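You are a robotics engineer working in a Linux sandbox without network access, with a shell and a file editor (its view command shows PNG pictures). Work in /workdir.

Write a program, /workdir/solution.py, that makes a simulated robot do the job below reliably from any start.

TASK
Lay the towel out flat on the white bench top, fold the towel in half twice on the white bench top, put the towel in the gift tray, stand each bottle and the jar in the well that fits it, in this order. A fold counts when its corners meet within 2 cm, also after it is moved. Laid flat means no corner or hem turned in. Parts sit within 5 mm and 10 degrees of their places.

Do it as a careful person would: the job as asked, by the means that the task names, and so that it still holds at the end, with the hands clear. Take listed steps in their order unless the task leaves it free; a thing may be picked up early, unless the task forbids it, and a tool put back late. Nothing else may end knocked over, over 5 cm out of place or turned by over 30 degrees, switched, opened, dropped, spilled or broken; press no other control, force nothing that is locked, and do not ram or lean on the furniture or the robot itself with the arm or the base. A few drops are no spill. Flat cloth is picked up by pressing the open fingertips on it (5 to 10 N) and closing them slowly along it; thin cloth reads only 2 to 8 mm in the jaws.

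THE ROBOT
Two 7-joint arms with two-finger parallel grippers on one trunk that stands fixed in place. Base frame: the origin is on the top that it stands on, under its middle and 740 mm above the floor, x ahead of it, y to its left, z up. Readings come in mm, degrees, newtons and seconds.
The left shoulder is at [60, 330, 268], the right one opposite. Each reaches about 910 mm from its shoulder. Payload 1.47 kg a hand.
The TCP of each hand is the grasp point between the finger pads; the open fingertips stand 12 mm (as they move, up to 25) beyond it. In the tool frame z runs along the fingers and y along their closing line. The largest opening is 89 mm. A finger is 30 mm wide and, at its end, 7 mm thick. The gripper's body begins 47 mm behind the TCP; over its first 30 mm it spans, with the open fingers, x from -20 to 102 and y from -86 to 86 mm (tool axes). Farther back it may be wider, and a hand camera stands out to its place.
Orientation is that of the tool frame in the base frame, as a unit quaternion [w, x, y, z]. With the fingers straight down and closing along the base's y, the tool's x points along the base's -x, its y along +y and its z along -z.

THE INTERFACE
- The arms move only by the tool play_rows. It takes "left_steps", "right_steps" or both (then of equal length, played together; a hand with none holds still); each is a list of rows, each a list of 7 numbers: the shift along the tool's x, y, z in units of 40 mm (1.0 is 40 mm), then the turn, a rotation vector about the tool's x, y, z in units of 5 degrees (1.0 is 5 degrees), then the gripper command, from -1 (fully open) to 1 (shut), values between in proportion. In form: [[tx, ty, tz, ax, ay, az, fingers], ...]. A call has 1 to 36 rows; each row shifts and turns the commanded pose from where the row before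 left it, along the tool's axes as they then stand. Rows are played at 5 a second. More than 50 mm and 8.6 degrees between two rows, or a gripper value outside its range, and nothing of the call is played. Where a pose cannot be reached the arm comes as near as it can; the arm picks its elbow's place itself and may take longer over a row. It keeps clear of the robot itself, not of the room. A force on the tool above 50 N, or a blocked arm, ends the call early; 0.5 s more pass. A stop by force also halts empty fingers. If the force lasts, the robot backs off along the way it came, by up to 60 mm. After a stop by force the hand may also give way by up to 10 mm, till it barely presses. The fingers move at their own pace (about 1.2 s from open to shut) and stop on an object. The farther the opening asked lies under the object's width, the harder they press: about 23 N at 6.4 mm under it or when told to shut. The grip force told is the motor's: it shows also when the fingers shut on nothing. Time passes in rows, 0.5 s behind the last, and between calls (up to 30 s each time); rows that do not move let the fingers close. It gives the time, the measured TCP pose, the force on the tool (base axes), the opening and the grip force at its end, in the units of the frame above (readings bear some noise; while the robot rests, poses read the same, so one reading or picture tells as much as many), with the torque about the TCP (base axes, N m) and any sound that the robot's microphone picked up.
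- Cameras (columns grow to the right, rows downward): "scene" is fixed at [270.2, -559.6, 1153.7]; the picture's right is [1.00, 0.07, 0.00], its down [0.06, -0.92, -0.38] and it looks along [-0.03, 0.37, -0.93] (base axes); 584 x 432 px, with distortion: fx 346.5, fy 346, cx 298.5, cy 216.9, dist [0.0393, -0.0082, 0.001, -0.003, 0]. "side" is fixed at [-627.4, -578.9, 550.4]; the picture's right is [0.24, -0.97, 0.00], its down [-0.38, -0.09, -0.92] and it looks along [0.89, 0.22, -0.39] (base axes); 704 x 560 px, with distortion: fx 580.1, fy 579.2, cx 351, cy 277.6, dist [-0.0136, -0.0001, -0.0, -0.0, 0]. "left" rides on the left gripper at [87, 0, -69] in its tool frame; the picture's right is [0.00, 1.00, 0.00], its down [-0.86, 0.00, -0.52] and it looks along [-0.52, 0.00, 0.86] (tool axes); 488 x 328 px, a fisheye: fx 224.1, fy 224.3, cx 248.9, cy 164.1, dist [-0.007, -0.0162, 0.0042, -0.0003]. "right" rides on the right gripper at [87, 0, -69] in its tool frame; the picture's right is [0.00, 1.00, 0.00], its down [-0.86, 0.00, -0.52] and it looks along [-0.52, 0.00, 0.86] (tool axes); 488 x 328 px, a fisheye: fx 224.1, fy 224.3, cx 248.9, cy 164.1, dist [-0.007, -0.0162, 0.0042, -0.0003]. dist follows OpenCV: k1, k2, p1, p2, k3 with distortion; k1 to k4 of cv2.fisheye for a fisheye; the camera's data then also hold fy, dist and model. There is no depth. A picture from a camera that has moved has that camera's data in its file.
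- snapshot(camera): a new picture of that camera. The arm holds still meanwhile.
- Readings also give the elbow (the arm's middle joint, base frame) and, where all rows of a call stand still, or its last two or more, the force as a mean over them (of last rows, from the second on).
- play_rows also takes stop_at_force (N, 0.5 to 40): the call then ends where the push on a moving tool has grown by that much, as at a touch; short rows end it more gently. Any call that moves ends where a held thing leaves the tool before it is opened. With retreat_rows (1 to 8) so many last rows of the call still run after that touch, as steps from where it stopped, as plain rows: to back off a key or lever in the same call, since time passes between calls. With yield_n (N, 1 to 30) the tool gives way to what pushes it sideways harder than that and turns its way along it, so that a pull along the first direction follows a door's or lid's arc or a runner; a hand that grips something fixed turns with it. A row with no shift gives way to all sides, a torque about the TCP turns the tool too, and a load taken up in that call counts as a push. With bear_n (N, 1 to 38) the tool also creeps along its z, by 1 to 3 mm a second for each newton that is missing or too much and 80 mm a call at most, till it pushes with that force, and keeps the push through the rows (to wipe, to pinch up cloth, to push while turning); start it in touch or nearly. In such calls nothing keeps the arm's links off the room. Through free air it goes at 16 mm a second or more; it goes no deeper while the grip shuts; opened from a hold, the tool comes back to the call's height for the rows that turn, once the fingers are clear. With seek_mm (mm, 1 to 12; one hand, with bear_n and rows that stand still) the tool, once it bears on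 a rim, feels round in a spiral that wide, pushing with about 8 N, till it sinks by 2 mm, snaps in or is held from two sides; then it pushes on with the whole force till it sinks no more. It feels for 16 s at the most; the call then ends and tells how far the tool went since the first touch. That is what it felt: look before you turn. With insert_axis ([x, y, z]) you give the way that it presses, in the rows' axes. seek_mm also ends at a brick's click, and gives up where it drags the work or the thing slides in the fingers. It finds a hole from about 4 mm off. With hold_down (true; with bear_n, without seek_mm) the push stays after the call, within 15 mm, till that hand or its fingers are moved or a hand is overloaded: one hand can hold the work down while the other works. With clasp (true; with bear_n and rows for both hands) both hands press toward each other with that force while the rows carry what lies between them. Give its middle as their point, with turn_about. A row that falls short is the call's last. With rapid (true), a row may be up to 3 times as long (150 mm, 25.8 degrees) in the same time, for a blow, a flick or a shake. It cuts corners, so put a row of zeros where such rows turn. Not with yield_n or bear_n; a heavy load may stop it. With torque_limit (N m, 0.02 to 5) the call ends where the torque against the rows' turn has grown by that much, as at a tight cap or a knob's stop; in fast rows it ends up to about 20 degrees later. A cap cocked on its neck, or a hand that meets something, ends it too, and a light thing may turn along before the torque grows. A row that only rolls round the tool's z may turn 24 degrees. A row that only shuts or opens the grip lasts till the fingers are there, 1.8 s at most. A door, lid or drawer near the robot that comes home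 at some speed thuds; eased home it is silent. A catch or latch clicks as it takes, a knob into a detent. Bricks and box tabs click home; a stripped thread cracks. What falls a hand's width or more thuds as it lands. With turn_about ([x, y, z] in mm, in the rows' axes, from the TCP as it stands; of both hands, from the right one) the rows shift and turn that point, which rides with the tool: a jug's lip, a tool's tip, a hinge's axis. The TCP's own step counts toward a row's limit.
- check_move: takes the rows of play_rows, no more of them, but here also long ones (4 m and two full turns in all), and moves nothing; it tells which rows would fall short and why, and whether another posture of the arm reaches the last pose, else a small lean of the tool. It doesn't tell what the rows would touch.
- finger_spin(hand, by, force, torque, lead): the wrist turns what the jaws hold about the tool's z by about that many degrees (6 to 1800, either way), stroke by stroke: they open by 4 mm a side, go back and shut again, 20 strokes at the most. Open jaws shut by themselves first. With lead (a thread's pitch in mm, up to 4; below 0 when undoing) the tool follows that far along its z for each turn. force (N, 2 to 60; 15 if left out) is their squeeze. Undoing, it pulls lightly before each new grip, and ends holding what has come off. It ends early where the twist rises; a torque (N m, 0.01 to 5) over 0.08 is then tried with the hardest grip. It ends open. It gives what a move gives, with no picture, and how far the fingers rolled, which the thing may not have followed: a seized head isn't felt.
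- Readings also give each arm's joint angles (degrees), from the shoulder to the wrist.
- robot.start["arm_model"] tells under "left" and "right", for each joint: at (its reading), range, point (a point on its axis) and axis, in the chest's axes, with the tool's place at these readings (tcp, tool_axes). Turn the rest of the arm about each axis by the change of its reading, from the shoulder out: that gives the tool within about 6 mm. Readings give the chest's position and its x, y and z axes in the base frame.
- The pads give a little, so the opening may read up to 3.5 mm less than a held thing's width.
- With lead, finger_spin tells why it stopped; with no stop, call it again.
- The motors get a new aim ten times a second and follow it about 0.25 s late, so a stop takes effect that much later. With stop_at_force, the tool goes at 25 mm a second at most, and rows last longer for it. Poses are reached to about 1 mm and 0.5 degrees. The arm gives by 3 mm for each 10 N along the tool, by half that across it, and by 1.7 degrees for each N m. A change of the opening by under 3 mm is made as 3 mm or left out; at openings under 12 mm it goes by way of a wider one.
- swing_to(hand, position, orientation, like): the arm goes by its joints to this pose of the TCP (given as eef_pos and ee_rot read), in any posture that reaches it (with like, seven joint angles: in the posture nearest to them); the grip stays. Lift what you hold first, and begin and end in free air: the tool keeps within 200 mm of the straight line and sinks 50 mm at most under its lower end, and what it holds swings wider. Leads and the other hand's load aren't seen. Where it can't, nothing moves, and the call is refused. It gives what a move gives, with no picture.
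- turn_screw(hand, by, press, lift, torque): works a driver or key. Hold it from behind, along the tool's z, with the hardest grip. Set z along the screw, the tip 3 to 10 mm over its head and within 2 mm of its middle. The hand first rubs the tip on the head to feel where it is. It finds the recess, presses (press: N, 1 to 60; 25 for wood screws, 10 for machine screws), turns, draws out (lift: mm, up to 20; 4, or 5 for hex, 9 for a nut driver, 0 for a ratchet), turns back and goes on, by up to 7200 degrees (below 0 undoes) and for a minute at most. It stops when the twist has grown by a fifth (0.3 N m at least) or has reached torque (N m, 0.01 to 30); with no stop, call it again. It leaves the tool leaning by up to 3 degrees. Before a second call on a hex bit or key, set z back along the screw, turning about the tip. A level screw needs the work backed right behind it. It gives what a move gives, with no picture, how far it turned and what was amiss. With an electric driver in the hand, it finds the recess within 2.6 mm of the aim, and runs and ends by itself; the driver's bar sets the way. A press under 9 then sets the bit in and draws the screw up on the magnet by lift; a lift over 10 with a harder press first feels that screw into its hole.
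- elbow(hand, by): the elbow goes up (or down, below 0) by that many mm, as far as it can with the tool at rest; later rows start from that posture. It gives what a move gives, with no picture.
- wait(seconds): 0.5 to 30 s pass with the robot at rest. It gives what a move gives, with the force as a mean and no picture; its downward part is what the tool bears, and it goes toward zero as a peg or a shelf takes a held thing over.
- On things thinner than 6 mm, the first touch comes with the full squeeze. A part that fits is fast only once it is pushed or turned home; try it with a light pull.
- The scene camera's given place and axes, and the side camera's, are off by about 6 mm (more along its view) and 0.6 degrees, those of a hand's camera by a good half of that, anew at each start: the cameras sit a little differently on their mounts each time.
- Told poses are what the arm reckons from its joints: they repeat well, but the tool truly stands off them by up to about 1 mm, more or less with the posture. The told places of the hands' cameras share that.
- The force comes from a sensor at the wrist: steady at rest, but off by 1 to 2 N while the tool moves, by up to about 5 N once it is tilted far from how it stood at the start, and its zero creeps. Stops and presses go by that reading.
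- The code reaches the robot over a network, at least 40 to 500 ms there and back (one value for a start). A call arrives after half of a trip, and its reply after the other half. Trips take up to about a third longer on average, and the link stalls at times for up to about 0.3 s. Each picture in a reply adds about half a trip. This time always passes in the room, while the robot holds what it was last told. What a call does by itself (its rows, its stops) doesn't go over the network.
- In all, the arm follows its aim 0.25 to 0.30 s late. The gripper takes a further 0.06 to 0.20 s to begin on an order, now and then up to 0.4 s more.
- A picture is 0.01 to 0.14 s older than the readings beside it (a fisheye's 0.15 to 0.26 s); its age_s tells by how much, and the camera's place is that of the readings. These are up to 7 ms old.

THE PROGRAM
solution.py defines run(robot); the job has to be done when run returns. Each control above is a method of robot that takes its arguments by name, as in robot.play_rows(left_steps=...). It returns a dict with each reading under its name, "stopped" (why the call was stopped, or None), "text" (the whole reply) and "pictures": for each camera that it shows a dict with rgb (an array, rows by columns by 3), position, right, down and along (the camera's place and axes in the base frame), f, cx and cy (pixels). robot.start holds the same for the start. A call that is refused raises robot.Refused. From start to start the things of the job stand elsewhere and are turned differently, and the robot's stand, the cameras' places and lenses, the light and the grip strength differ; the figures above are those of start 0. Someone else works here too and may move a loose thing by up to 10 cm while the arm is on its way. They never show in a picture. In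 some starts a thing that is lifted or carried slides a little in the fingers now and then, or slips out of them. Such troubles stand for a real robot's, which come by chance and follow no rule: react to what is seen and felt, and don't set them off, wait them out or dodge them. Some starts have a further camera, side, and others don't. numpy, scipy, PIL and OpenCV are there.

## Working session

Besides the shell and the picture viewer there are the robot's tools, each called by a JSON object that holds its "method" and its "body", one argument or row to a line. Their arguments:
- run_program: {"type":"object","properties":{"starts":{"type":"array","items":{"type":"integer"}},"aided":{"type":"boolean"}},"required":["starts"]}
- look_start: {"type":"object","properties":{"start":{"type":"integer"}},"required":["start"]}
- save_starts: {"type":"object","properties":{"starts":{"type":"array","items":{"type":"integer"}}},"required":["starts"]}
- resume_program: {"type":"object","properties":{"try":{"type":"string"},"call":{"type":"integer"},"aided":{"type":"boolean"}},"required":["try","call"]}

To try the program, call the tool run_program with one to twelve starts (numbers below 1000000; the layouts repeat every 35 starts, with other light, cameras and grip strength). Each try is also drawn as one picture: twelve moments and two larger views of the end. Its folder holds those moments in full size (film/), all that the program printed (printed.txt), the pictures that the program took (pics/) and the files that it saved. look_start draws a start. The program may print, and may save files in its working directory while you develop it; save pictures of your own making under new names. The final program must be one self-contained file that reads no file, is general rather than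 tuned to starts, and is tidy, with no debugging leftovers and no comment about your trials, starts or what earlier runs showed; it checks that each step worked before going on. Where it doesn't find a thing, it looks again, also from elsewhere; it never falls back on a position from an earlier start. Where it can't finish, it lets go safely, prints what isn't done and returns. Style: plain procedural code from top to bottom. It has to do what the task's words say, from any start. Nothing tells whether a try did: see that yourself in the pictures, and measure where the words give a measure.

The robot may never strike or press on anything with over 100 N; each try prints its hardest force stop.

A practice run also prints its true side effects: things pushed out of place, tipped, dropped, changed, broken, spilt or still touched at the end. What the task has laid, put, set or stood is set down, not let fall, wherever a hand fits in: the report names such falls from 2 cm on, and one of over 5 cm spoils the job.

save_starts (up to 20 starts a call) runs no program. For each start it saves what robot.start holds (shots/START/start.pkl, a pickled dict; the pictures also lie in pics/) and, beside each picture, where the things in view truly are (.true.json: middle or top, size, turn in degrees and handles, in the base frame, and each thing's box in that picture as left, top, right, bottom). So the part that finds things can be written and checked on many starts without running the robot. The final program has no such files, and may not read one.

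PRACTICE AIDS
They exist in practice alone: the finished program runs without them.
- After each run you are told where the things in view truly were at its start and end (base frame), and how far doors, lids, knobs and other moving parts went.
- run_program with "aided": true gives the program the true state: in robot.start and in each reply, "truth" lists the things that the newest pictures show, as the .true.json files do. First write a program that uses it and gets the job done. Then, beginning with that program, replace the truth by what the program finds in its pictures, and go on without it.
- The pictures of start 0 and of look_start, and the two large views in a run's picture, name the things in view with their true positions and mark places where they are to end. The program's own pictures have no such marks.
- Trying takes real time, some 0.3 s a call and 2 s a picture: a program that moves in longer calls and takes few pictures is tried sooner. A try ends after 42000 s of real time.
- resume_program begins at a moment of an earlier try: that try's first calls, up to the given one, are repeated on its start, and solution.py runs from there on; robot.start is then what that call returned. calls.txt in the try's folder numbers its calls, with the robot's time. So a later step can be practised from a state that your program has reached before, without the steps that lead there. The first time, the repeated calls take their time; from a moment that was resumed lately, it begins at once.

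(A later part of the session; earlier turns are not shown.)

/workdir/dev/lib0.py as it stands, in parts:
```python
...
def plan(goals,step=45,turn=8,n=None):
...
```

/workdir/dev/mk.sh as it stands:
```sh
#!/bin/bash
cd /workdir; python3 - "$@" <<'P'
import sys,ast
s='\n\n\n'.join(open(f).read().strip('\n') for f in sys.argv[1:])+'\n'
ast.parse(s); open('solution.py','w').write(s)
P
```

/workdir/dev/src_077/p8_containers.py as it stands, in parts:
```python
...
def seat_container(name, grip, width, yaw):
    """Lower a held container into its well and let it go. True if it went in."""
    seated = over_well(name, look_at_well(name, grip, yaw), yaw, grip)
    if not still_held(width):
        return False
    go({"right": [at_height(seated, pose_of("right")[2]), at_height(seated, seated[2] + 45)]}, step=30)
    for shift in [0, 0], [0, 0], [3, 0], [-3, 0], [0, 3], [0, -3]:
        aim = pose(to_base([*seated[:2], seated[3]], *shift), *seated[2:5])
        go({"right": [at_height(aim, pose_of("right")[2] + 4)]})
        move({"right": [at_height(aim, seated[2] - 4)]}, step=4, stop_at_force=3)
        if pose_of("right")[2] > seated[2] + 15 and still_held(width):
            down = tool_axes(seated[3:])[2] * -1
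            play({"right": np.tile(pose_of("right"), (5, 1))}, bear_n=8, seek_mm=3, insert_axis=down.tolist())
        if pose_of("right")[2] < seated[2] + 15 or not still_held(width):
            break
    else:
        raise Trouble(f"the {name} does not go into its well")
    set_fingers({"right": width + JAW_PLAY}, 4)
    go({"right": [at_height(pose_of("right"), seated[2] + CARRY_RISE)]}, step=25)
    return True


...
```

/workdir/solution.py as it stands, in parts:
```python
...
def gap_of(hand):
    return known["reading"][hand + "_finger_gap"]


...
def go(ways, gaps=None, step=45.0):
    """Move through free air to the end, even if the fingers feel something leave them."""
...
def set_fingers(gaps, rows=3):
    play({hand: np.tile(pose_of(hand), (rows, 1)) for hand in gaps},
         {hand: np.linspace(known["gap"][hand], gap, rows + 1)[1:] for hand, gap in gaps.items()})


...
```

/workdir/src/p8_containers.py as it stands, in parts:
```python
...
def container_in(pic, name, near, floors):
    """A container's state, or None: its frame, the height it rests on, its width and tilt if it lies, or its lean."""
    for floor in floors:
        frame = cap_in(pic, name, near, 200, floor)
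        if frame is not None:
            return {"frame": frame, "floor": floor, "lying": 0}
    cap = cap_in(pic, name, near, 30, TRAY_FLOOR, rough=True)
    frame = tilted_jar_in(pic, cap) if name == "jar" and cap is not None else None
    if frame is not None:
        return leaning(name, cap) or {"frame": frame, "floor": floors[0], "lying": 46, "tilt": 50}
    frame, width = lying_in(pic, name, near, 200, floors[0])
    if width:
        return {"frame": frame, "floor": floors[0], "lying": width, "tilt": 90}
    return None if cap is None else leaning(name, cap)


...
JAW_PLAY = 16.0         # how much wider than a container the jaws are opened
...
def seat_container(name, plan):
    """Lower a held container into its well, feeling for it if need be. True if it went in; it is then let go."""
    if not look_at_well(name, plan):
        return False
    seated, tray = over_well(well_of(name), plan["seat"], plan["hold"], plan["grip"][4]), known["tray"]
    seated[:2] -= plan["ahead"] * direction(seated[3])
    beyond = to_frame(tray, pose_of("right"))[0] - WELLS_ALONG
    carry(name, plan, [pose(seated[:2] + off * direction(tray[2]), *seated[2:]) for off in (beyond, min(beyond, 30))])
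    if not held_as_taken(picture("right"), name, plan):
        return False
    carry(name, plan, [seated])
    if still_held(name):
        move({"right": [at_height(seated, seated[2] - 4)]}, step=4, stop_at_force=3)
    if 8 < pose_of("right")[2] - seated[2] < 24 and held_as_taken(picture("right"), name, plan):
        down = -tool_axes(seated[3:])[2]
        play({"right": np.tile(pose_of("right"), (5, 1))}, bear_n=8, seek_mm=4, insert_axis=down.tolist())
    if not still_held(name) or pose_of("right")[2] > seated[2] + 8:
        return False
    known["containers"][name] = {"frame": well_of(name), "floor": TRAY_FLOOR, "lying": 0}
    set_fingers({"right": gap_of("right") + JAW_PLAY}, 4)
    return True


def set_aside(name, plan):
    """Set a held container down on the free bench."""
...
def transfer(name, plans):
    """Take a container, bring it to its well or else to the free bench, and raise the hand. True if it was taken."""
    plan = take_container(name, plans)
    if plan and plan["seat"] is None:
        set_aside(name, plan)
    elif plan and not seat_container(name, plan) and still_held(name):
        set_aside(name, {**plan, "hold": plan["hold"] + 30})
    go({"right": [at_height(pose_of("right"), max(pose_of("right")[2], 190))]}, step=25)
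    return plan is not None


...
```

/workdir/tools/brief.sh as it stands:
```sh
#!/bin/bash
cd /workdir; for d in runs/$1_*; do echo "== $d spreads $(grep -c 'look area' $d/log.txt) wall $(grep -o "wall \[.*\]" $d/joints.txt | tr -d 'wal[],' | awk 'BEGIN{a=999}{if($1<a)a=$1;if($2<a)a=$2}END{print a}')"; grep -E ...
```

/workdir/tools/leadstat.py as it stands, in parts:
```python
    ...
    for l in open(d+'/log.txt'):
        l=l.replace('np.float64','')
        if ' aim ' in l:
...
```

{"method": "run_program", "body": {
  "starts": [433,441,499,524,534,559,500,503,506,511,516,521],
  "aided": true
}}

```text
start 433: the program ran to its end; ended at 256 s after 170 calls; force stops 0; side effects: none; picture: runs/131_start433/film.png
truly, at the start (base frame, mm): towel middle [316.0, 502.0, 22.0], its own corners [[312.0, 445.0, 3.0], [397.0, 529.0, 3.0], [220.0, 607.0, 3.0], [284.0, 377.0, 14.0]], 30% lying open; white bench top top [320.0, 200.0, 0.0], turned -90.0 degrees; tray top [328.0, -150.0, 5.0], turned -90.0 degrees; round conditioner bottle middle [383.0, -334.0, 44.0], turned 79.0 degrees; small shampoo bottle middle [461.0, -300.0, 51.0], turned -140.0 degrees; small mask jar middle [310.0, -337.0, 23.0], turned 162.0 degrees; gift tray middle [360.0, -150.0, 13.0], turned -90.0 degrees
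truly, at the end (base frame, mm): towel middle [316.0, 502.0, 22.0], its own corners [[312.0, 445.0, 3.0], [397.0, 529.0, 3.0], [220.0, 607.0, 3.0], [284.0, 377.0, 14.0]], 30% lying open; white bench top top [320.0, 200.0, 0.0], turned -90.0 degrees; tray top [328.0, -150.0, 5.0], turned -90.0 degrees; round conditioner bottle middle [499.0, -84.0, 49.0], turned 124.0 degrees; small shampoo bottle middle [500.0, -143.0, 56.0], turned 90.0 degrees; small mask jar middle [501.0, -213.0, 28.0], turned -37.0 degrees
Not done: keeping the towel folded and in its place (it did not come out right).

start 441: the program ran to its end; ended at 224 s after 160 calls; force stops 0; side effects: none; picture: runs/131_start441/film.png
truly, at the start (base frame, mm): towel middle [179.0, 54.0, 20.0], its own corners [[190.0, -4.0, 3.0], [268.0, 86.0, 4.0], [72.0, 144.0, 3.0], [147.0, -74.0, 6.0]], 31% lying open; white bench top top [220.0, -150.0, 0.0], turned -90.0 degrees; tray top [228.0, -500.0, 5.0], turned -90.0 degrees; round conditioner bottle middle [352.0, -741.0, 44.0], turned 94.0 degrees; small shampoo bottle middle [8.0, -563.0, 51.0], turned 13.0 degrees; small mask jar middle [274.0, -709.0, 23.0], turned -32.0 degrees
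truly, at the end (base frame, mm): towel middle [179.0, 54.0, 20.0], its own corners [[190.0, -4.0, 3.0], [268.0, 86.0, 4.0], [72.0, 144.0, 3.0], [147.0, -74.0, 6.0]], 31% lying open; white bench top top [220.0, -150.0, 0.0], turned -90.0 degrees; tray top [228.0, -500.0, 5.0], turned -90.0 degrees; round conditioner bottle middle [400.0, -435.0, 49.0], turned 64.0 degrees; small shampoo bottle middle [400.0, -493.0, 56.0], turned 90.0 degrees; small mask jar middle [399.0, -565.0, 28.0], turned -85.0 degrees; gift tray middle [260.0, -500.0, 13.0], turned -90.0 degrees
Not done: keeping the towel folded and in its place (it did not come out right).

start 499: the program ran to its end; ended at 179 s after 113 calls; force stops 0; side effects: none; picture: runs/131_start499/film.png
truly, at the start (base frame, mm): towel middle [199.0, 30.0, 19.0], its own corners [[236.0, -47.0, 3.0], [250.0, 94.0, 3.0], [53.0, 80.0, 4.0], [234.0, -90.0, 17.0]], 29% lying open; white bench top top [332.0, -163.0, 0.0], turned -45.0 degrees; tray top [585.0, -405.0, 5.0], turned -45.0 degrees; round conditioner bottle middle [701.0, -589.0, 44.0], turned -147.0 degrees; small shampoo bottle middle [752.0, -510.0, 51.0], turned -60.0 degrees; small mask jar middle [515.0, -670.0, 23.0], turned 40.0 degrees
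truly, at the end (base frame, mm): towel middle [199.0, 30.0, 19.0], its own corners [[236.0, -47.0, 3.0], [250.0, 94.0, 3.0], [53.0, 80.0, 4.0], [234.0, -90.0, 17.0]], 29% lying open; white bench top top [332.0, -163.0, 0.0], turned -45.0 degrees; tray top [585.0, -405.0, 5.0], turned -45.0 degrees; round conditioner bottle middle [661.0, -236.0, 49.0], turned 168.0 degrees; small shampoo bottle middle [704.0, -279.0, 56.0], turned -46.0 degrees; small mask jar middle [752.0, -327.0, 28.0], turned 175.0 degrees
Not done: keeping the towel folded and in its place (it did not come out right).

start 524: the program ran to its end; ended at 179 s after 112 calls; force stops 0; side effects: none; picture: runs/131_start524/film.png
truly, at the start (base frame, mm): towel middle [137.0, 114.0, 20.0], its own corners [[198.0, 91.0, 3.0], [144.0, 203.0, 4.0], [-9.0, 67.0, 3.0], [240.0, 44.0, 23.0]], 27% lying open; white bench top top [262.0, -92.0, 0.0], turned -45.0 degrees; tray top [515.0, -334.0, 5.0], turned -45.0 degrees; round conditioner bottle middle [623.0, -504.0, 44.0], turned 139.0 degrees; small shampoo bottle middle [737.0, -365.0, 51.0], turned -10.0 degrees; small mask jar middle [381.0, -573.0, 23.0], turned -168.0 degrees; gift tray middle [537.0, -311.0, 13.0], turned -45.0 degrees
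truly, at the end (base frame, mm): towel middle [137.0, 114.0, 20.0], its own corners [[198.0, 91.0, 3.0], [144.0, 203.0, 4.0], [-9.0, 67.0, 3.0], [240.0, 44.0, 23.0]], 27% lying open; white bench top top [262.0, -92.0, 0.0], turned -45.0 degrees; tray top [515.0, -334.0, 5.0], turned -45.0 degrees; round conditioner bottle middle [590.0, -165.0, 49.0], turned 109.0 degrees; small shampoo bottle middle [632.0, -208.0, 56.0], turned -45.0 degrees; small mask jar middle [681.0, -256.0, 28.0], turned -168.0 degrees
Not done: keeping the towel folded and in its place (it did not come out right).

start 534: the program ran to its end; ended at 182 s after 114 calls; force stops 0; side effects: none; picture: runs/131_start534/film.png
truly, at the start (base frame, mm): towel middle [199.0, 30.0, 19.0], its own corners [[236.0, -47.0, 3.0], [250.0, 94.0, 3.0], [53.0, 80.0, 4.0], [234.0, -90.0, 17.0]], 29% lying open; white bench top top [332.0, -163.0, 0.0], turned -45.0 degrees; tray top [585.0, -405.0, 5.0], turned -45.0 degrees; round conditioner bottle middle [701.0, -589.0, 44.0], turned -147.0 degrees; small shampoo bottle middle [752.0, -510.0, 51.0], turned -60.0 degrees; small mask jar middle [515.0, -670.0, 23.0], turned 40.0 degrees; gift tray middle [608.0, -382.0, 13.0], turned -45.0 degrees
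truly, at the end (base frame, mm): towel middle [199.0, 30.0, 19.0], its own corners [[236.0, -47.0, 3.0], [250.0, 94.0, 3.0], [53.0, 80.0, 4.0], [234.0, -90.0, 17.0]], 29% lying open; white bench top top [332.0, -163.0, 0.0], turned -45.0 degrees; tray top [585.0, -404.0, 5.0], turned -45.0 degrees; round conditioner bottle middle [660.0, -234.0, 49.0], turned 168.0 degrees; small shampoo bottle middle [702.0, -277.0, 56.0], turned -45.0 degrees; small mask jar middle [751.0, -327.0, 28.0], turned 176.0 degrees
Not done: keeping the towel folded and in its place (it did not come out right).

start 559: the program ran to its end; ended at 218 s after 111 calls; force stops 0; side effects: none; picture: runs/131_start559/film.png
truly, at the start (base frame, mm): towel middle [137.0, 114.0, 20.0], its own corners [[198.0, 91.0, 3.0], [144.0, 203.0, 4.0], [-9.0, 67.0, 3.0], [240.0, 44.0, 23.0]], 27% lying open; white bench top top [262.0, -92.0, 0.0], turned -45.0 degrees; tray top [515.0, -334.0, 5.0], turned -45.0 degrees; round conditioner bottle middle [623.0, -504.0, 44.0], turned 139.0 degrees; small shampoo bottle middle [737.0, -365.0, 51.0], turned -10.0 degrees; small mask jar middle [381.0, -573.0, 23.0], turned -168.0 degrees; gift tray middle [537.0, -311.0, 13.0], turned -45.0 degrees
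truly, at the end (base frame, mm): towel middle [137.0, 114.0, 20.0], its own corners [[198.0, 91.0, 3.0], [144.0, 203.0, 4.0], [-9.0, 67.0, 3.0], [240.0, 44.0, 23.0]], 27% lying open; white bench top top [262.0, -92.0, 0.0], turned -45.0 degrees; tray top [515.0, -334.0, 5.0], turned -45.0 degrees; round conditioner bottle middle [590.0, -166.0, 49.0], turned 109.0 degrees; small shampoo bottle middle [634.0, -208.0, 56.0], turned -47.0 degrees; small mask jar middle [682.0, -258.0, 28.0], turned -152.0 degrees
Not done: keeping the towel folded and in its place (it did not come out right).

start 500: the program ran to its end; ended at 290 s after 174 calls; force stops 0; side effects: none; picture: runs/131_start500/film.png
truly, at the start (base frame, mm): towel middle [265.0, 341.0, 21.0], its own corners [[268.0, 257.0, 3.0], [357.0, 360.0, 4.0], [165.0, 452.0, 3.0], [229.0, 219.0, 17.0]], 28% lying open; white bench top top [320.0, 150.0, 0.0], turned -90.0 degrees; tray top [328.0, -200.0, 5.0], turned -90.0 degrees; round conditioner bottle middle [411.0, -377.0, 44.0], turned 1.0 degrees; small shampoo bottle middle [289.0, -393.0, 51.0], turned -80.0 degrees; small mask jar middle [201.0, -412.0, 23.0], turned -58.0 degrees; gift tray middle [360.0, -200.0, 13.0], turned -90.0 degrees
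truly, at the end (base frame, mm): towel middle [265.0, 341.0, 21.0], its own corners [[268.0, 257.0, 3.0], [357.0, 360.0, 4.0], [165.0, 452.0, 3.0], [229.0, 219.0, 17.0]], 28% lying open; white bench top top [320.0, 150.0, 0.0], turned -90.0 degrees; tray top [328.0, -200.0, 5.0], turned -90.0 degrees; round conditioner bottle middle [501.0, -134.0, 49.0], turned 121.0 degrees; small shampoo bottle middle [501.0, -194.0, 56.0], turned -91.0 degrees; small mask jar middle [501.0, -263.0, 28.0], turned -118.0 degrees
Not done: keeping the towel folded and in its place (it did not come out right).

start 503: the program ran to its end; ended at 172 s after 115 calls; force stops 0; side effects: none; picture: runs/131_start503/film.png
truly, at the start (base frame, mm): towel middle [316.0, 502.0, 22.0], its own corners [[312.0, 445.0, 3.0], [397.0, 529.0, 3.0], [220.0, 607.0, 3.0], [284.0, 377.0, 14.0]], 30% lying open; white bench top top [320.0, 200.0, 0.0], turned -90.0 degrees; tray top [328.0, -150.0, 5.0], turned -90.0 degrees; round conditioner bottle middle [383.0, -334.0, 44.0], turned 79.0 degrees; small shampoo bottle middle [461.0, -300.0, 51.0], turned -140.0 degrees; small mask jar middle [310.0, -337.0, 23.0], turned 162.0 degrees; gift tray middle [360.0, -150.0, 13.0], turned -90.0 degrees
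truly, at the end (base frame, mm): towel middle [316.0, 502.0, 22.0], its own corners [[312.0, 445.0, 3.0], [397.0, 529.0, 3.0], [220.0, 607.0, 3.0], [284.0, 377.0, 14.0]], 30% lying open; white bench top top [320.0, 200.0, 0.0], turned -90.0 degrees; tray top [328.0, -150.0, 5.0], turned -90.0 degrees; round conditioner bottle middle [500.0, -83.0, 49.0], turned 124.0 degrees; small shampoo bottle middle [499.0, -145.0, 56.0], turned -88.0 degrees; small mask jar middle [500.0, -213.0, 28.0], turned -138.0 degrees
Not done: keeping the towel folded and in its place (it did not come out right).

start 506: the program ran to its end; ended at 181 s after 107 calls; force stops 0; side effects: none; picture: runs/131_start506/film.png
truly, at the start (base frame, mm): towel middle [377.0, -36.0, 20.0], its own corners [[394.0, -100.0, 3.0], [470.0, -2.0, 3.0], [277.0, 62.0, 3.0], [370.0, -157.0, 21.0]], 33% lying open; white bench top top [320.0, -250.0, 0.0], turned -90.0 degrees; tray top [328.0, -600.0, 5.0], turned -90.0 degrees; round conditioner bottle middle [473.0, -796.0, 44.0], turned 88.0 degrees; small shampoo bottle middle [266.0, -814.0, 51.0], turned 71.0 degrees; small mask jar middle [90.0, -712.0, 23.0], turned -76.0 degrees
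truly, at the end (base frame, mm): towel middle [377.0, -36.0, 20.0], its own corners [[394.0, -100.0, 3.0], [470.0, -2.0, 3.0], [277.0, 62.0, 3.0], [370.0, -157.0, 21.0]], 33% lying open; white bench top top [320.0, -250.0, 0.0], turned -90.0 degrees; tray top [328.0, -600.0, 5.0], turned -90.0 degrees; round conditioner bottle middle [500.0, -535.0, 49.0], turned 42.0 degrees; small shampoo bottle middle [501.0, -595.0, 56.0], turned 90.0 degrees; small mask jar middle [500.0, -664.0, 28.0], turned -76.0 degrees; gift tray middle [360.0, -600.0, 13.0], turned -90.0 degrees
Not done: keeping the towel folded and in its place (it did not come out right).

start 511: the program ran to its end; ended at 328 s after 200 calls; force stops 0; side effects: none; picture: runs/131_start511/film.png
truly, at the start (base frame, mm): towel middle [179.0, 54.0, 20.0], its own corners [[190.0, -4.0, 3.0], [268.0, 86.0, 4.0], [72.0, 144.0, 3.0], [147.0, -74.0, 6.0]], 31% lying open; white bench top top [220.0, -150.0, 0.0], turned -90.0 degrees; tray top [228.0, -500.0, 5.0], turned -90.0 degrees; round conditioner bottle middle [352.0, -741.0, 44.0], turned 94.0 degrees; small shampoo bottle middle [8.0, -563.0, 51.0], turned 13.0 degrees; small mask jar middle [274.0, -709.0, 23.0], turned -32.0 degrees; gift tray middle [260.0, -500.0, 13.0], turned -90.0 degrees
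truly, at the end (base frame, mm): towel middle [179.0, 54.0, 20.0], its own corners [[190.0, -4.0, 3.0], [268.0, 86.0, 4.0], [72.0, 144.0, 3.0], [147.0, -74.0, 6.0]], 31% lying open; white bench top top [220.0, -150.0, 0.0], turned -90.0 degrees; tray top [228.0, -500.0, 5.0], turned -90.0 degrees; round conditioner bottle middle [400.0, -434.0, 49.0], turned 4.0 degrees; small shampoo bottle middle [400.0, -493.0, 56.0], turned 90.0 degrees; small mask jar middle [400.0, -564.0, 28.0], turned -62.0 degrees; gift tray middle [260.0, -500.0, 13.0], turned -90.0 degrees
Not done: keeping the towel folded and in its place (it did not come out right).

start 516: the program ran to its end; ended at 361 s after 179 calls; force stops 0; side effects: none; picture: runs/131_start516/film.png
truly, at the start (base frame, mm): towel middle [188.0, 87.0, 20.0], its own corners [[190.0, 25.0, 3.0], [286.0, 105.0, 3.0], [106.0, 186.0, 3.0], [159.0, -34.0, 14.0]], 31% lying open; white bench top top [220.0, -150.0, 0.0], turned -90.0 degrees; tray top [228.0, -500.0, 5.0], turned -90.0 degrees; round conditioner bottle middle [358.0, -655.0, 44.0], turned -118.0 degrees; small shampoo bottle middle [235.0, -716.0, 51.0], turned -132.0 degrees; small mask jar middle [66.0, -685.0, 23.0], turned -108.0 degrees; gift tray middle [260.0, -500.0, 13.0], turned -90.0 degrees
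truly, at the end (base frame, mm): towel middle [188.0, 87.0, 20.0], its own corners [[190.0, 25.0, 3.0], [286.0, 105.0, 3.0], [106.0, 186.0, 3.0], [159.0, -34.0, 14.0]], 31% lying open; white bench top top [220.0, -150.0, 0.0], turned -90.0 degrees; tray top [228.0, -500.0, 5.0], turned -90.0 degrees; round conditioner bottle middle [400.0, -433.0, 49.0], turned 29.0 degrees; small shampoo bottle middle [400.0, -494.0, 56.0], turned -90.0 degrees; small mask jar middle [400.0, -564.0, 28.0], turned -153.0 degrees; gift tray middle [260.0, -500.0, 13.0], turned -90.0 degrees
Not done: keeping the towel folded and in its place (it did not come out right).

start 521: the program ran to its end; ended at 399 s after 217 calls; force stops 0; side effects: none; picture: runs/131_start521/film.png
truly, at the start (base frame, mm): towel middle [404.0, 298.0, 19.0], its own corners [[382.0, 229.0, 3.0], [491.0, 302.0, 3.0], [287.0, 432.0, 5.0], [370.0, 183.0, 20.0]], 33% lying open; white bench top top [320.0, 50.0, 0.0], turned -90.0 degrees; tray top [328.0, -300.0, 5.0], turned -90.0 degrees; round conditioner bottle middle [345.0, -471.0, 44.0], turned 121.0 degrees; small shampoo bottle middle [441.0, -450.0, 51.0], turned 5.0 degrees; small mask jar middle [240.0, -525.0, 23.0], turned -126.0 degrees; gift tray middle [360.0, -300.0, 13.0], turned -90.0 degrees
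truly, at the end (base frame, mm): towel middle [404.0, 298.0, 19.0], its own corners [[382.0, 229.0, 3.0], [491.0, 302.0, 3.0], [287.0, 432.0, 5.0], [370.0, 183.0, 20.0]], 33% lying open; white bench top top [320.0, 50.0, 0.0], turned -90.0 degrees; tray top [328.0, -300.0, 5.0], turned -90.0 degrees; round conditioner bottle middle [500.0, -235.0, 49.0], turned 56.0 degrees; small shampoo bottle middle [501.0, -294.0, 56.0], turned 91.0 degrees; small mask jar middle [500.0, -365.0, 28.0], turned -156.0 degrees
Not done: keeping the towel folded and in its place (it did not come out right).
```

```bash
cd /workdir; dev/mk.sh src/p*.py; tools/brief.sh 131; cat runs/131_*/printed.txt; grep NOTE runs/131_*/log.txt | cut -c1-200
```

```text
== runs/131_start433 spreads 0 wall 32
   STOP [c72 101s] row 19 (right hand): the held thing left the tool
[c74 108s] well jar False [500.6,-213.1,89.9] ([533.0,-287.0,23.0],-123.0,0)
[c74 108s] seat jar False r [522,-303,153,60] gap 38.4/0N F[0,0,0]
   STOP [c116 168s] row 10 (right hand): the held thing left the tool
[c118 172s] well shampoo bottle False [500.4,-143.3,89.9] ([582.0,-325.0,13.0],-126.0,90)
[c118 172s] seat shampoo bottle False r [576,-207,118,90] gap 19.2/0N F[0,0,0]
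[c136 207s] ASIDE shampoo bottle [400.4,-334.9,41.0,104.2,65.0,0.0] ([396.0,-315.0,51.0],12.0,0)
== runs/131_start441 spreads 0 wall 171
[c76 105s] seat jar False r [430,-564,102,-90] gap 45.5/18N F[0,0,-1]
[c79 114s] ASIDE jar [301.0,-684.0,49.0,-55.8,0.0,0.0] ([300.0,-685.0,23.0],-29.0,0)
   STOP [c96 132s] row 9 (right hand): the held thing left the tool
[c98 136s] well jar False [399.3,-563.7,89.9] ([334.0,-675.0,23.0],-40.0,0)
[c98 136s] seat jar False r [475,-497,93,-90] gap 38.7/0N F[0,0,0]
== runs/131_start499 spreads 0 wall 70
[c60 94s] STILL WOUND right [3.3,-0.2,-33.2,120.6,-12.0,48.5,43.8]
[c103 167s] STILL WOUND right [39.0,1.0,-34.1,115.6,-13.0,54.4,56.5]
== runs/131_start500 spreads 0 wall 39
   STOP [c45 64s] row 20 (right hand): the held thing left the tool
[c47 71s] well conditioner bottle False [499.8,-133.7,90.2] ([578.0,-214.0,16.0],-12.0,90)
[c47 71s] seat conditioner bottle False r [575,-67,100,-90] gap 25.2/0N F[0,1,0]
[c71 118s] ASIDE conditioner bottle [471.1,-384.1,54.0,97.5,65.0,0.0] ([469.0,-368.0,44.0],-56.0,0)
   STOP [c86 142s] row 17 (right hand): the held thing left the tool
[c88 149s] well conditioner bottle False [499.8,-133.7,90.2] ([569.0,-344.0,44.0],-149.0,0)
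[c88 149s] seat conditioner bottle False r [575,-67,100,-90] gap 24.4/0N F[0,1,0]
== runs/131_start503 spreads 0 wall 37
== runs/131_start506 spreads 0 wall 170
== runs/131_start511 spreads 0 wall 152
   STOP [c50 75s] row 21 (right hand): the held thing left the tool
[c52 81s] well conditioner bottle False [399.9,-433.6,89.9] ([469.0,-392.0,45.0],62.0,32)
[c52 81s] seat conditioner bottle False r [475,-368,100,-90] gap 25.1/18N F[0,0,0]
   STOP [c121 187s] row 15 (right hand): the held thing left the tool
[c123 195s] well shampoo bottle False [399.6,-492.6,90.0] ([162.0,-644.0,51.0],25.0,0)
[c123 195s] seat shampoo bottle False r [475,-429,118,-90] gap 18.4/0N F[0,0,0]
   STOP [c144 226s] row 8 (right hand): the held thing left the tool
[c146 233s] well shampoo bottle False [399.6,-492.6,90.0] ([247.0,-691.0,13.0],36.0,90)
[c146 233s] seat shampoo bottle False r [474,-430,118,-90] gap 18.9/0N F[0,0,0]
[c166 275s] ASIDE shampoo bottle [230.4,-683.3,61.0,40.7,65.0,0.0] ([244.0,-670.0,51.0],132.0,0)
== runs/131_start516 spreads 0 wall 99
   STOP [c47 87s] row 15 (right hand): the held thing left the tool
[c49 93s] well conditioner bottle False [400.4,-432.9,90.1] ([467.0,-522.0,16.0],167.0,90)
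[c49 93s] seat conditioner bottle False r [475,-366,100,-90] gap 25.2/0N F[0,0,0]
   STOP [c71 130s] row 4 (right hand): the held thing left the tool
[c73 138s] well jar False [400.2,-562.7,90.1] ([52.0,-684.0,23.0],-108.0,0)
[c73 138s] seat jar False r [485,-553,108,-135] gap 39.1/0N F[0,0,0]
[c129 257s] DRAW conditioner bottle ([492.0,-517.0,16.0],-13.0,90)
[c146 295s] ASIDE conditioner bottle [482.4,-681.9,74.0,65.2,65.0,0.0] ([488.0,-667.0,44.0],-106.0,0)
== runs/131_start521 spreads 0 wall 89
[c16 30s] STILL WOUND right [-32.6,-0.7,51.6,117.2,-14.8,68.8,115.1]
   STOP [c49 84s] row 7 (right hand): the held thing left the tool
[c51 88s] seat conditioner bottle False r [531,-235,109,90] gap 25.5/0N F[-1,0,0]
[c76 135s] ASIDE conditioner bottle [582.4,-81.3,32.0,100.5,0.0,0.0] ([580.0,-86.0,16.0],-170.0,90)
   STOP [c92 167s] row 15 (right hand): the held thing left the tool
[c93 173s] ASIDE conditioner bottle [582.4,-81.3,54.0,-79.5,65.0,0.0] ([584.0,-91.0,44.0],-90.0,0)
   STOP [c110 202s] row 11 (right hand): the held thing left the tool
[c112 206s] well conditioner bottle False [501.6,-235.8,89.7] ([575.0,-280.0,44.0],-33.0,0)
[c112 206s] seat conditioner bottle False r [577,-302,100,90] gap 25.5/0N F[0,0,0]
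   STOP [c159 289s] row 5 (right hand): the held thing left the tool
[c161 296s] well jar False [500.5,-365.7,89.8] ([228.0,-526.0,23.0],-127.0,0)
[c161 296s] seat jar False r [553,-283,102,-75] gap 39.3/0N F[0,0,0]
== runs/131_start524 spreads 0 wall 55
== runs/131_start534 spreads 0 wall 56
[c6 8s] STILL WOUND right [-37.1,-1.4,41.9,117.5,-13.5,54.1,57.1]
[c61 93s] STILL WOUND right [10.7,-1.0,-40.5,121.0,-12.6,48.4,44.3]
[c104 168s] STILL WOUND right [49.1,0.7,-43.8,115.7,-13.3,55.0,57.1]
== runs/131_start559 spreads 0 wall 59
Not done: keeping the towel folded and in its place (it did not come out right).
Not done: keeping the towel folded and in its place (it did not come out right).
Not done: keeping the towel folded and in its place (it did not come out right).
Not done: keeping the towel folded and in its place (it did not come out right).
Not done: keeping the towel folded and in its place (it did not come out right).
Not done: keeping the towel folded and in its place (it did not come out right).
Not done: keeping the towel folded and in its place (it did not come out right).
Not done: keeping the towel folded and in its place (it did not come out right).
Not done: keeping the towel folded and in its place (it did not come out right).
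Not done: keeping the towel folded and in its place (it did not come out right).
Not done: keeping the towel folded and in its place (it did not come out right).
Not done: keeping the towel folded and in its place (it did not come out right).
```

```bash
cd /workdir && sed 's/np.float64//g; s/, /,/g' runs/131_start511/log.txt | awk -F'[c ]' '{print}' | sed -n 8,26p | cut -c1-190; sed -n 44,58p runs/131_start511/joints.txt | sed "s/('l'.*('r'/r/" | cut -c1-150; ls runs/131_start511/pics | grep png | sed -n 15,32p | tr '\n' ' '
```

```text
[c40 58s] look conditioner bottle ([352.2,-739.9,-0.0],0.0,0,0.0) ([352.0,-741.0,44.0],94.0,0)
[c48 73s] capd conditioner bottle -13.5
[c49 75s] take conditioner bottle ([352.2,-739.9,56.0,-60.0,0.0,0.0],32.0,180,'m',25.5,'ahead',0.7) r [352,-740,75,-60] gap 31.3/12N F[0,0,-1]
   STOP [c50 75s] stopped in row 21 (right hand): the held thing left the tool; the commanded pose is now the measured one
[c52 81s] well conditioner bottle False [399.9,-433.6,89.9] ([469.0,-392.0,45.0],62.0,32)
[c52 81s] seat conditioner bottle False r [475,-368,100,-90] gap 25.1/18N F[0,0,0]
[c55 85s] look conditioner bottle None ([480.0,-389.0,44.0],79.0,0)
[c60 91s] look conditioner bottle ([479.8,-388.9,0.2],0.0,0,0.0) ([480.0,-389.0,44.0],79.0,0)
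[c62 94s] look conditioner bottle ([479.7,-388.9,0.0],0.0,0,0.0) ([480.0,-389.0,44.0],79.0,0)
[c70 107s] capd conditioner bottle -12.5
[c71 108s] take conditioner bottle ([479.7,-388.9,56.0,-15.0,0.0,0.0],32.0,180,'m',44.0,'ahead',0.4) r [480,-389,76,-15] gap 31.3/13N F[0,0,-1]
[c73 112s] capd conditioner bottle -13.0
[c73 112s] well conditioner bottle True [399.9,-433.6,89.9] ([475.0,-368.0,88.0],4.0,0)
[c75 114s] capd conditioner bottle -12.5
[c78 121s] seat conditioner bottle True r [400,-433,61,-90] gap 47.5/0N F[1,-1,0]
[c81 125s] tray [260.4,-498.6,0.1] ([260.0,-500.0,13.0],-90.0,0)
[c83 128s] look conditioner bottle ([400.2,-433.8,0.1],5.0,0,0.0) ([400.0,-434.0,49.0],4.0,0)
[c85 132s] look jar ([274.3,-708.3,0.3],0.0,0,0.0) ([274.0,-709.0,23.0],-32.0,0)
[c93 142s] capd jar 17.0
77 play_ 120s real 115 r, [400, -433, 61], [-12, -2, -4, 152, 0, 30, 73]) wall [374, 248]
78 play_ 121s real 116 r, [400, -433, 61], [-12, -2, -4, 152, 0, 30, 73]) wall [374, 248]
79 play_ 123s real 118 r, [399, -433, 190], [-12, -19, -4, 143, -1, 56, 74]) wall [374, 249]
80 play_ 125s real 119 r, [281, -432, 251], [-15, -53, 3, 155, -12, 74, 79]) wall [374, 368]
82 play_ 128s real 121 r, [384, -367, 203], [-10, -30, 11, 150, -10, 56, 82]) wall [372, 277]
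84 play_ 132s real 125 r, [274, -643, 157], [-32, -20, -20, 151, -26, 38, 58]) wall [372, 365]
86 play_ 134s real 128 r, [275, -707, 168], [-22, -2, -37, 129, -2, 52, 1]) wall [375, 277]
88 play_ 136s real 129 r, [273, -708, 94], [-23, 6, -36, 134, 6, 39, -5]) wall [375, 285]
90 play_ 138s real 130 r, [274, -708, 93], [-23, 7, -36, 134, 6, 39, -5]) wall [375, 286]
91 play_ 140s real 132 r, [273, -707, 49], [-25, 14, -34, 136, 13, 33, -10]) wall [375, 293]
92 play_ 142s real 134 r, [274, -707, 49], [-25, 14, -34, 136, 13, 33, -10]) wall [375, 293]
94 play_ 144s real 136 r, [274, -707, 70], [-24, 10, -35, 135, 10, 36, -8]) wall [375, 288]
95 play_ 148s real 141 r, [473, -494, 92], [5, 8, -27, 132, 6, 40, 63]) wall [375, 170]
97 play_ 151s real 145 r, [429, -562, 101], [0, 5, -31, 134, 3, 40, 55]) wall [375, 209]
99 play_ 152s real 148 r, [399, -561, 102], [-1, 0, -32, 139, 0, 40, 55]) wall [375, 238]
030_scene.png 032_right.png 036_right.png 037_scene.png 039_right.png 040_scene.png 042_right.png 044_right.png 047_right.png 052_right.png 057_right.png 062_right.png 066_right.png 067_scene.png 069_right.png 072_right.png 074_right.png 079_right.png 
```

```bash
cd /workdir && awk '$1>=49 && $1<=56' runs/131_start511/joints.txt | sed "s/('l'.*('r'/r/" | cut -c1-100; python3 - <<'P'
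import cv2,numpy as np
ims=[]
for n in (57,62,66):
    im=cv2.imread('runs/131_start511/pics/%03d_right.png'%n); cv2.putText(im,str(n),(4,16),0,0.55,(0,255,255),2); ims.append(im)
cv2.imwrite('view/a.png',np.hstack(ims))
P
```

```text
49 play_ 75s real 69 r, [351, -739, 75], [-55, 18, 1, 120, 0, 40, 5]) wall [372, 240]
50 play_ 80s real 74 r, [473, -367, 100], [-18, 1, 13, 138, 0, 40, 85]) wall [372, 177]
51 play_ 81s real 75 r, [474, -367, 99], [-18, 1, 13, 138, 0, 40, 85]) wall [372, 175]
53 play_ 82s real 77 r, [474, -367, 191], [-18, -7, 12, 131, 2, 56, 83]) wall [372, 177]
54 play_ 85s real 79 r, [345, -673, 198], [-36, -10, -10, 136, -16, 42, 48]) wall [372, 297]
```

View /workdir/view/a.png

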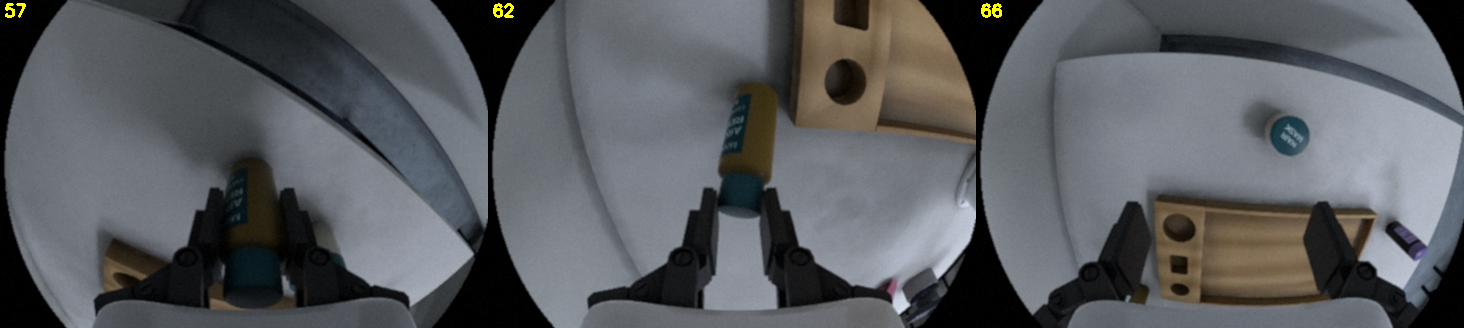

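```bash
cd /workdir && python3 - <<'P'
f='src/p8_containers.py'; s=open(f).read()
def sub(a,b):
    global s
    assert s.count(a)==1,a
    s=s.replace(a,b)
sub('True if it went in; it is then let go."""','True if it went in."""')
sub('''"lying": 0}
    set_fingers({"right": gap_of("right") + JAW_PLAY}, 4)
    return True''','''"lying": 0}
    return True''')
sub('''"lying": 0}
        set_fingers({"right": gap_of("right") + JAW_PLAY}, 4)
''','''"lying": 0}
''')
sub('"""Take a container, bring it to its well or else to the free bench, and raise the hand. True if it was taken."""','"""Take a container, bring it to its well or else to the free bench, and let it go. True if it was taken."""')
sub('''        set_aside(name, {**plan, "hold": plan["hold"] + 30})
''','''        set_aside(name, {**plan, "hold": plan["hold"] + 30})
    if plan:
        set_fingers({"right": gap_of("right") + JAW_PLAY}, 4)
''')
open(f,'w').write(s)
P
sed -n '/^def seat_container/,/^def draw_from/p' src/p8_containers.py | tail -32; dev/mk.sh src/p*.py && cp solution.py dev/solution_132.py && rm -rf dev/src_132 && cp -r src dev/src_132; awk 'length>120' solution.py; grep -cE "truth|pickle" solution.py
```

```text
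    if 8 < pose_of("right")[2] - seated[2] < 24 and held_as_taken(picture("right"), name, plan):
        down = -tool_axes(seated[3:])[2]
        play({"right": np.tile(pose_of("right"), (5, 1))}, bear_n=8, seek_mm=4, insert_axis=down.tolist())
    if not still_held(name) or pose_of("right")[2] > seated[2] + 8:
        return False
    known["containers"][name] = {"frame": well_of(name), "floor": TRAY_FLOOR, "lying": 0}
    return True


def set_aside(name, plan):
    """Set a held container down on the free bench."""
    spare = plan["spare"]
    carry(name, plan, [off_the_column(pose_of("right")), spare])
    if still_held(name):
        move({"right": [at_height(spare, spare[2] - 12)]}, step=5, stop_at_force=3)
        known["containers"][name] = {"frame": spare[[0, 1, 3]], "floor": 0.0, "lying": 0}


def transfer(name, plans):
    """Take a container, bring it to its well or else to the free bench, and let it go. True if it was taken."""
    plan = take_container(name, plans)
    if plan and plan["seat"] is None:
        set_aside(name, plan)
    elif plan and not seat_container(name, plan) and still_held(name):
        set_aside(name, {**plan, "hold": plan["hold"] + 30})
    if plan:
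        set_fingers({"right": gap_of("right") + JAW_PLAY}, 4)
    go({"right": [at_height(pose_of("right"), max(pose_of("right")[2], 190))]}, step=25)
    return plan is not None


def draw_from_tray(name):
0
```

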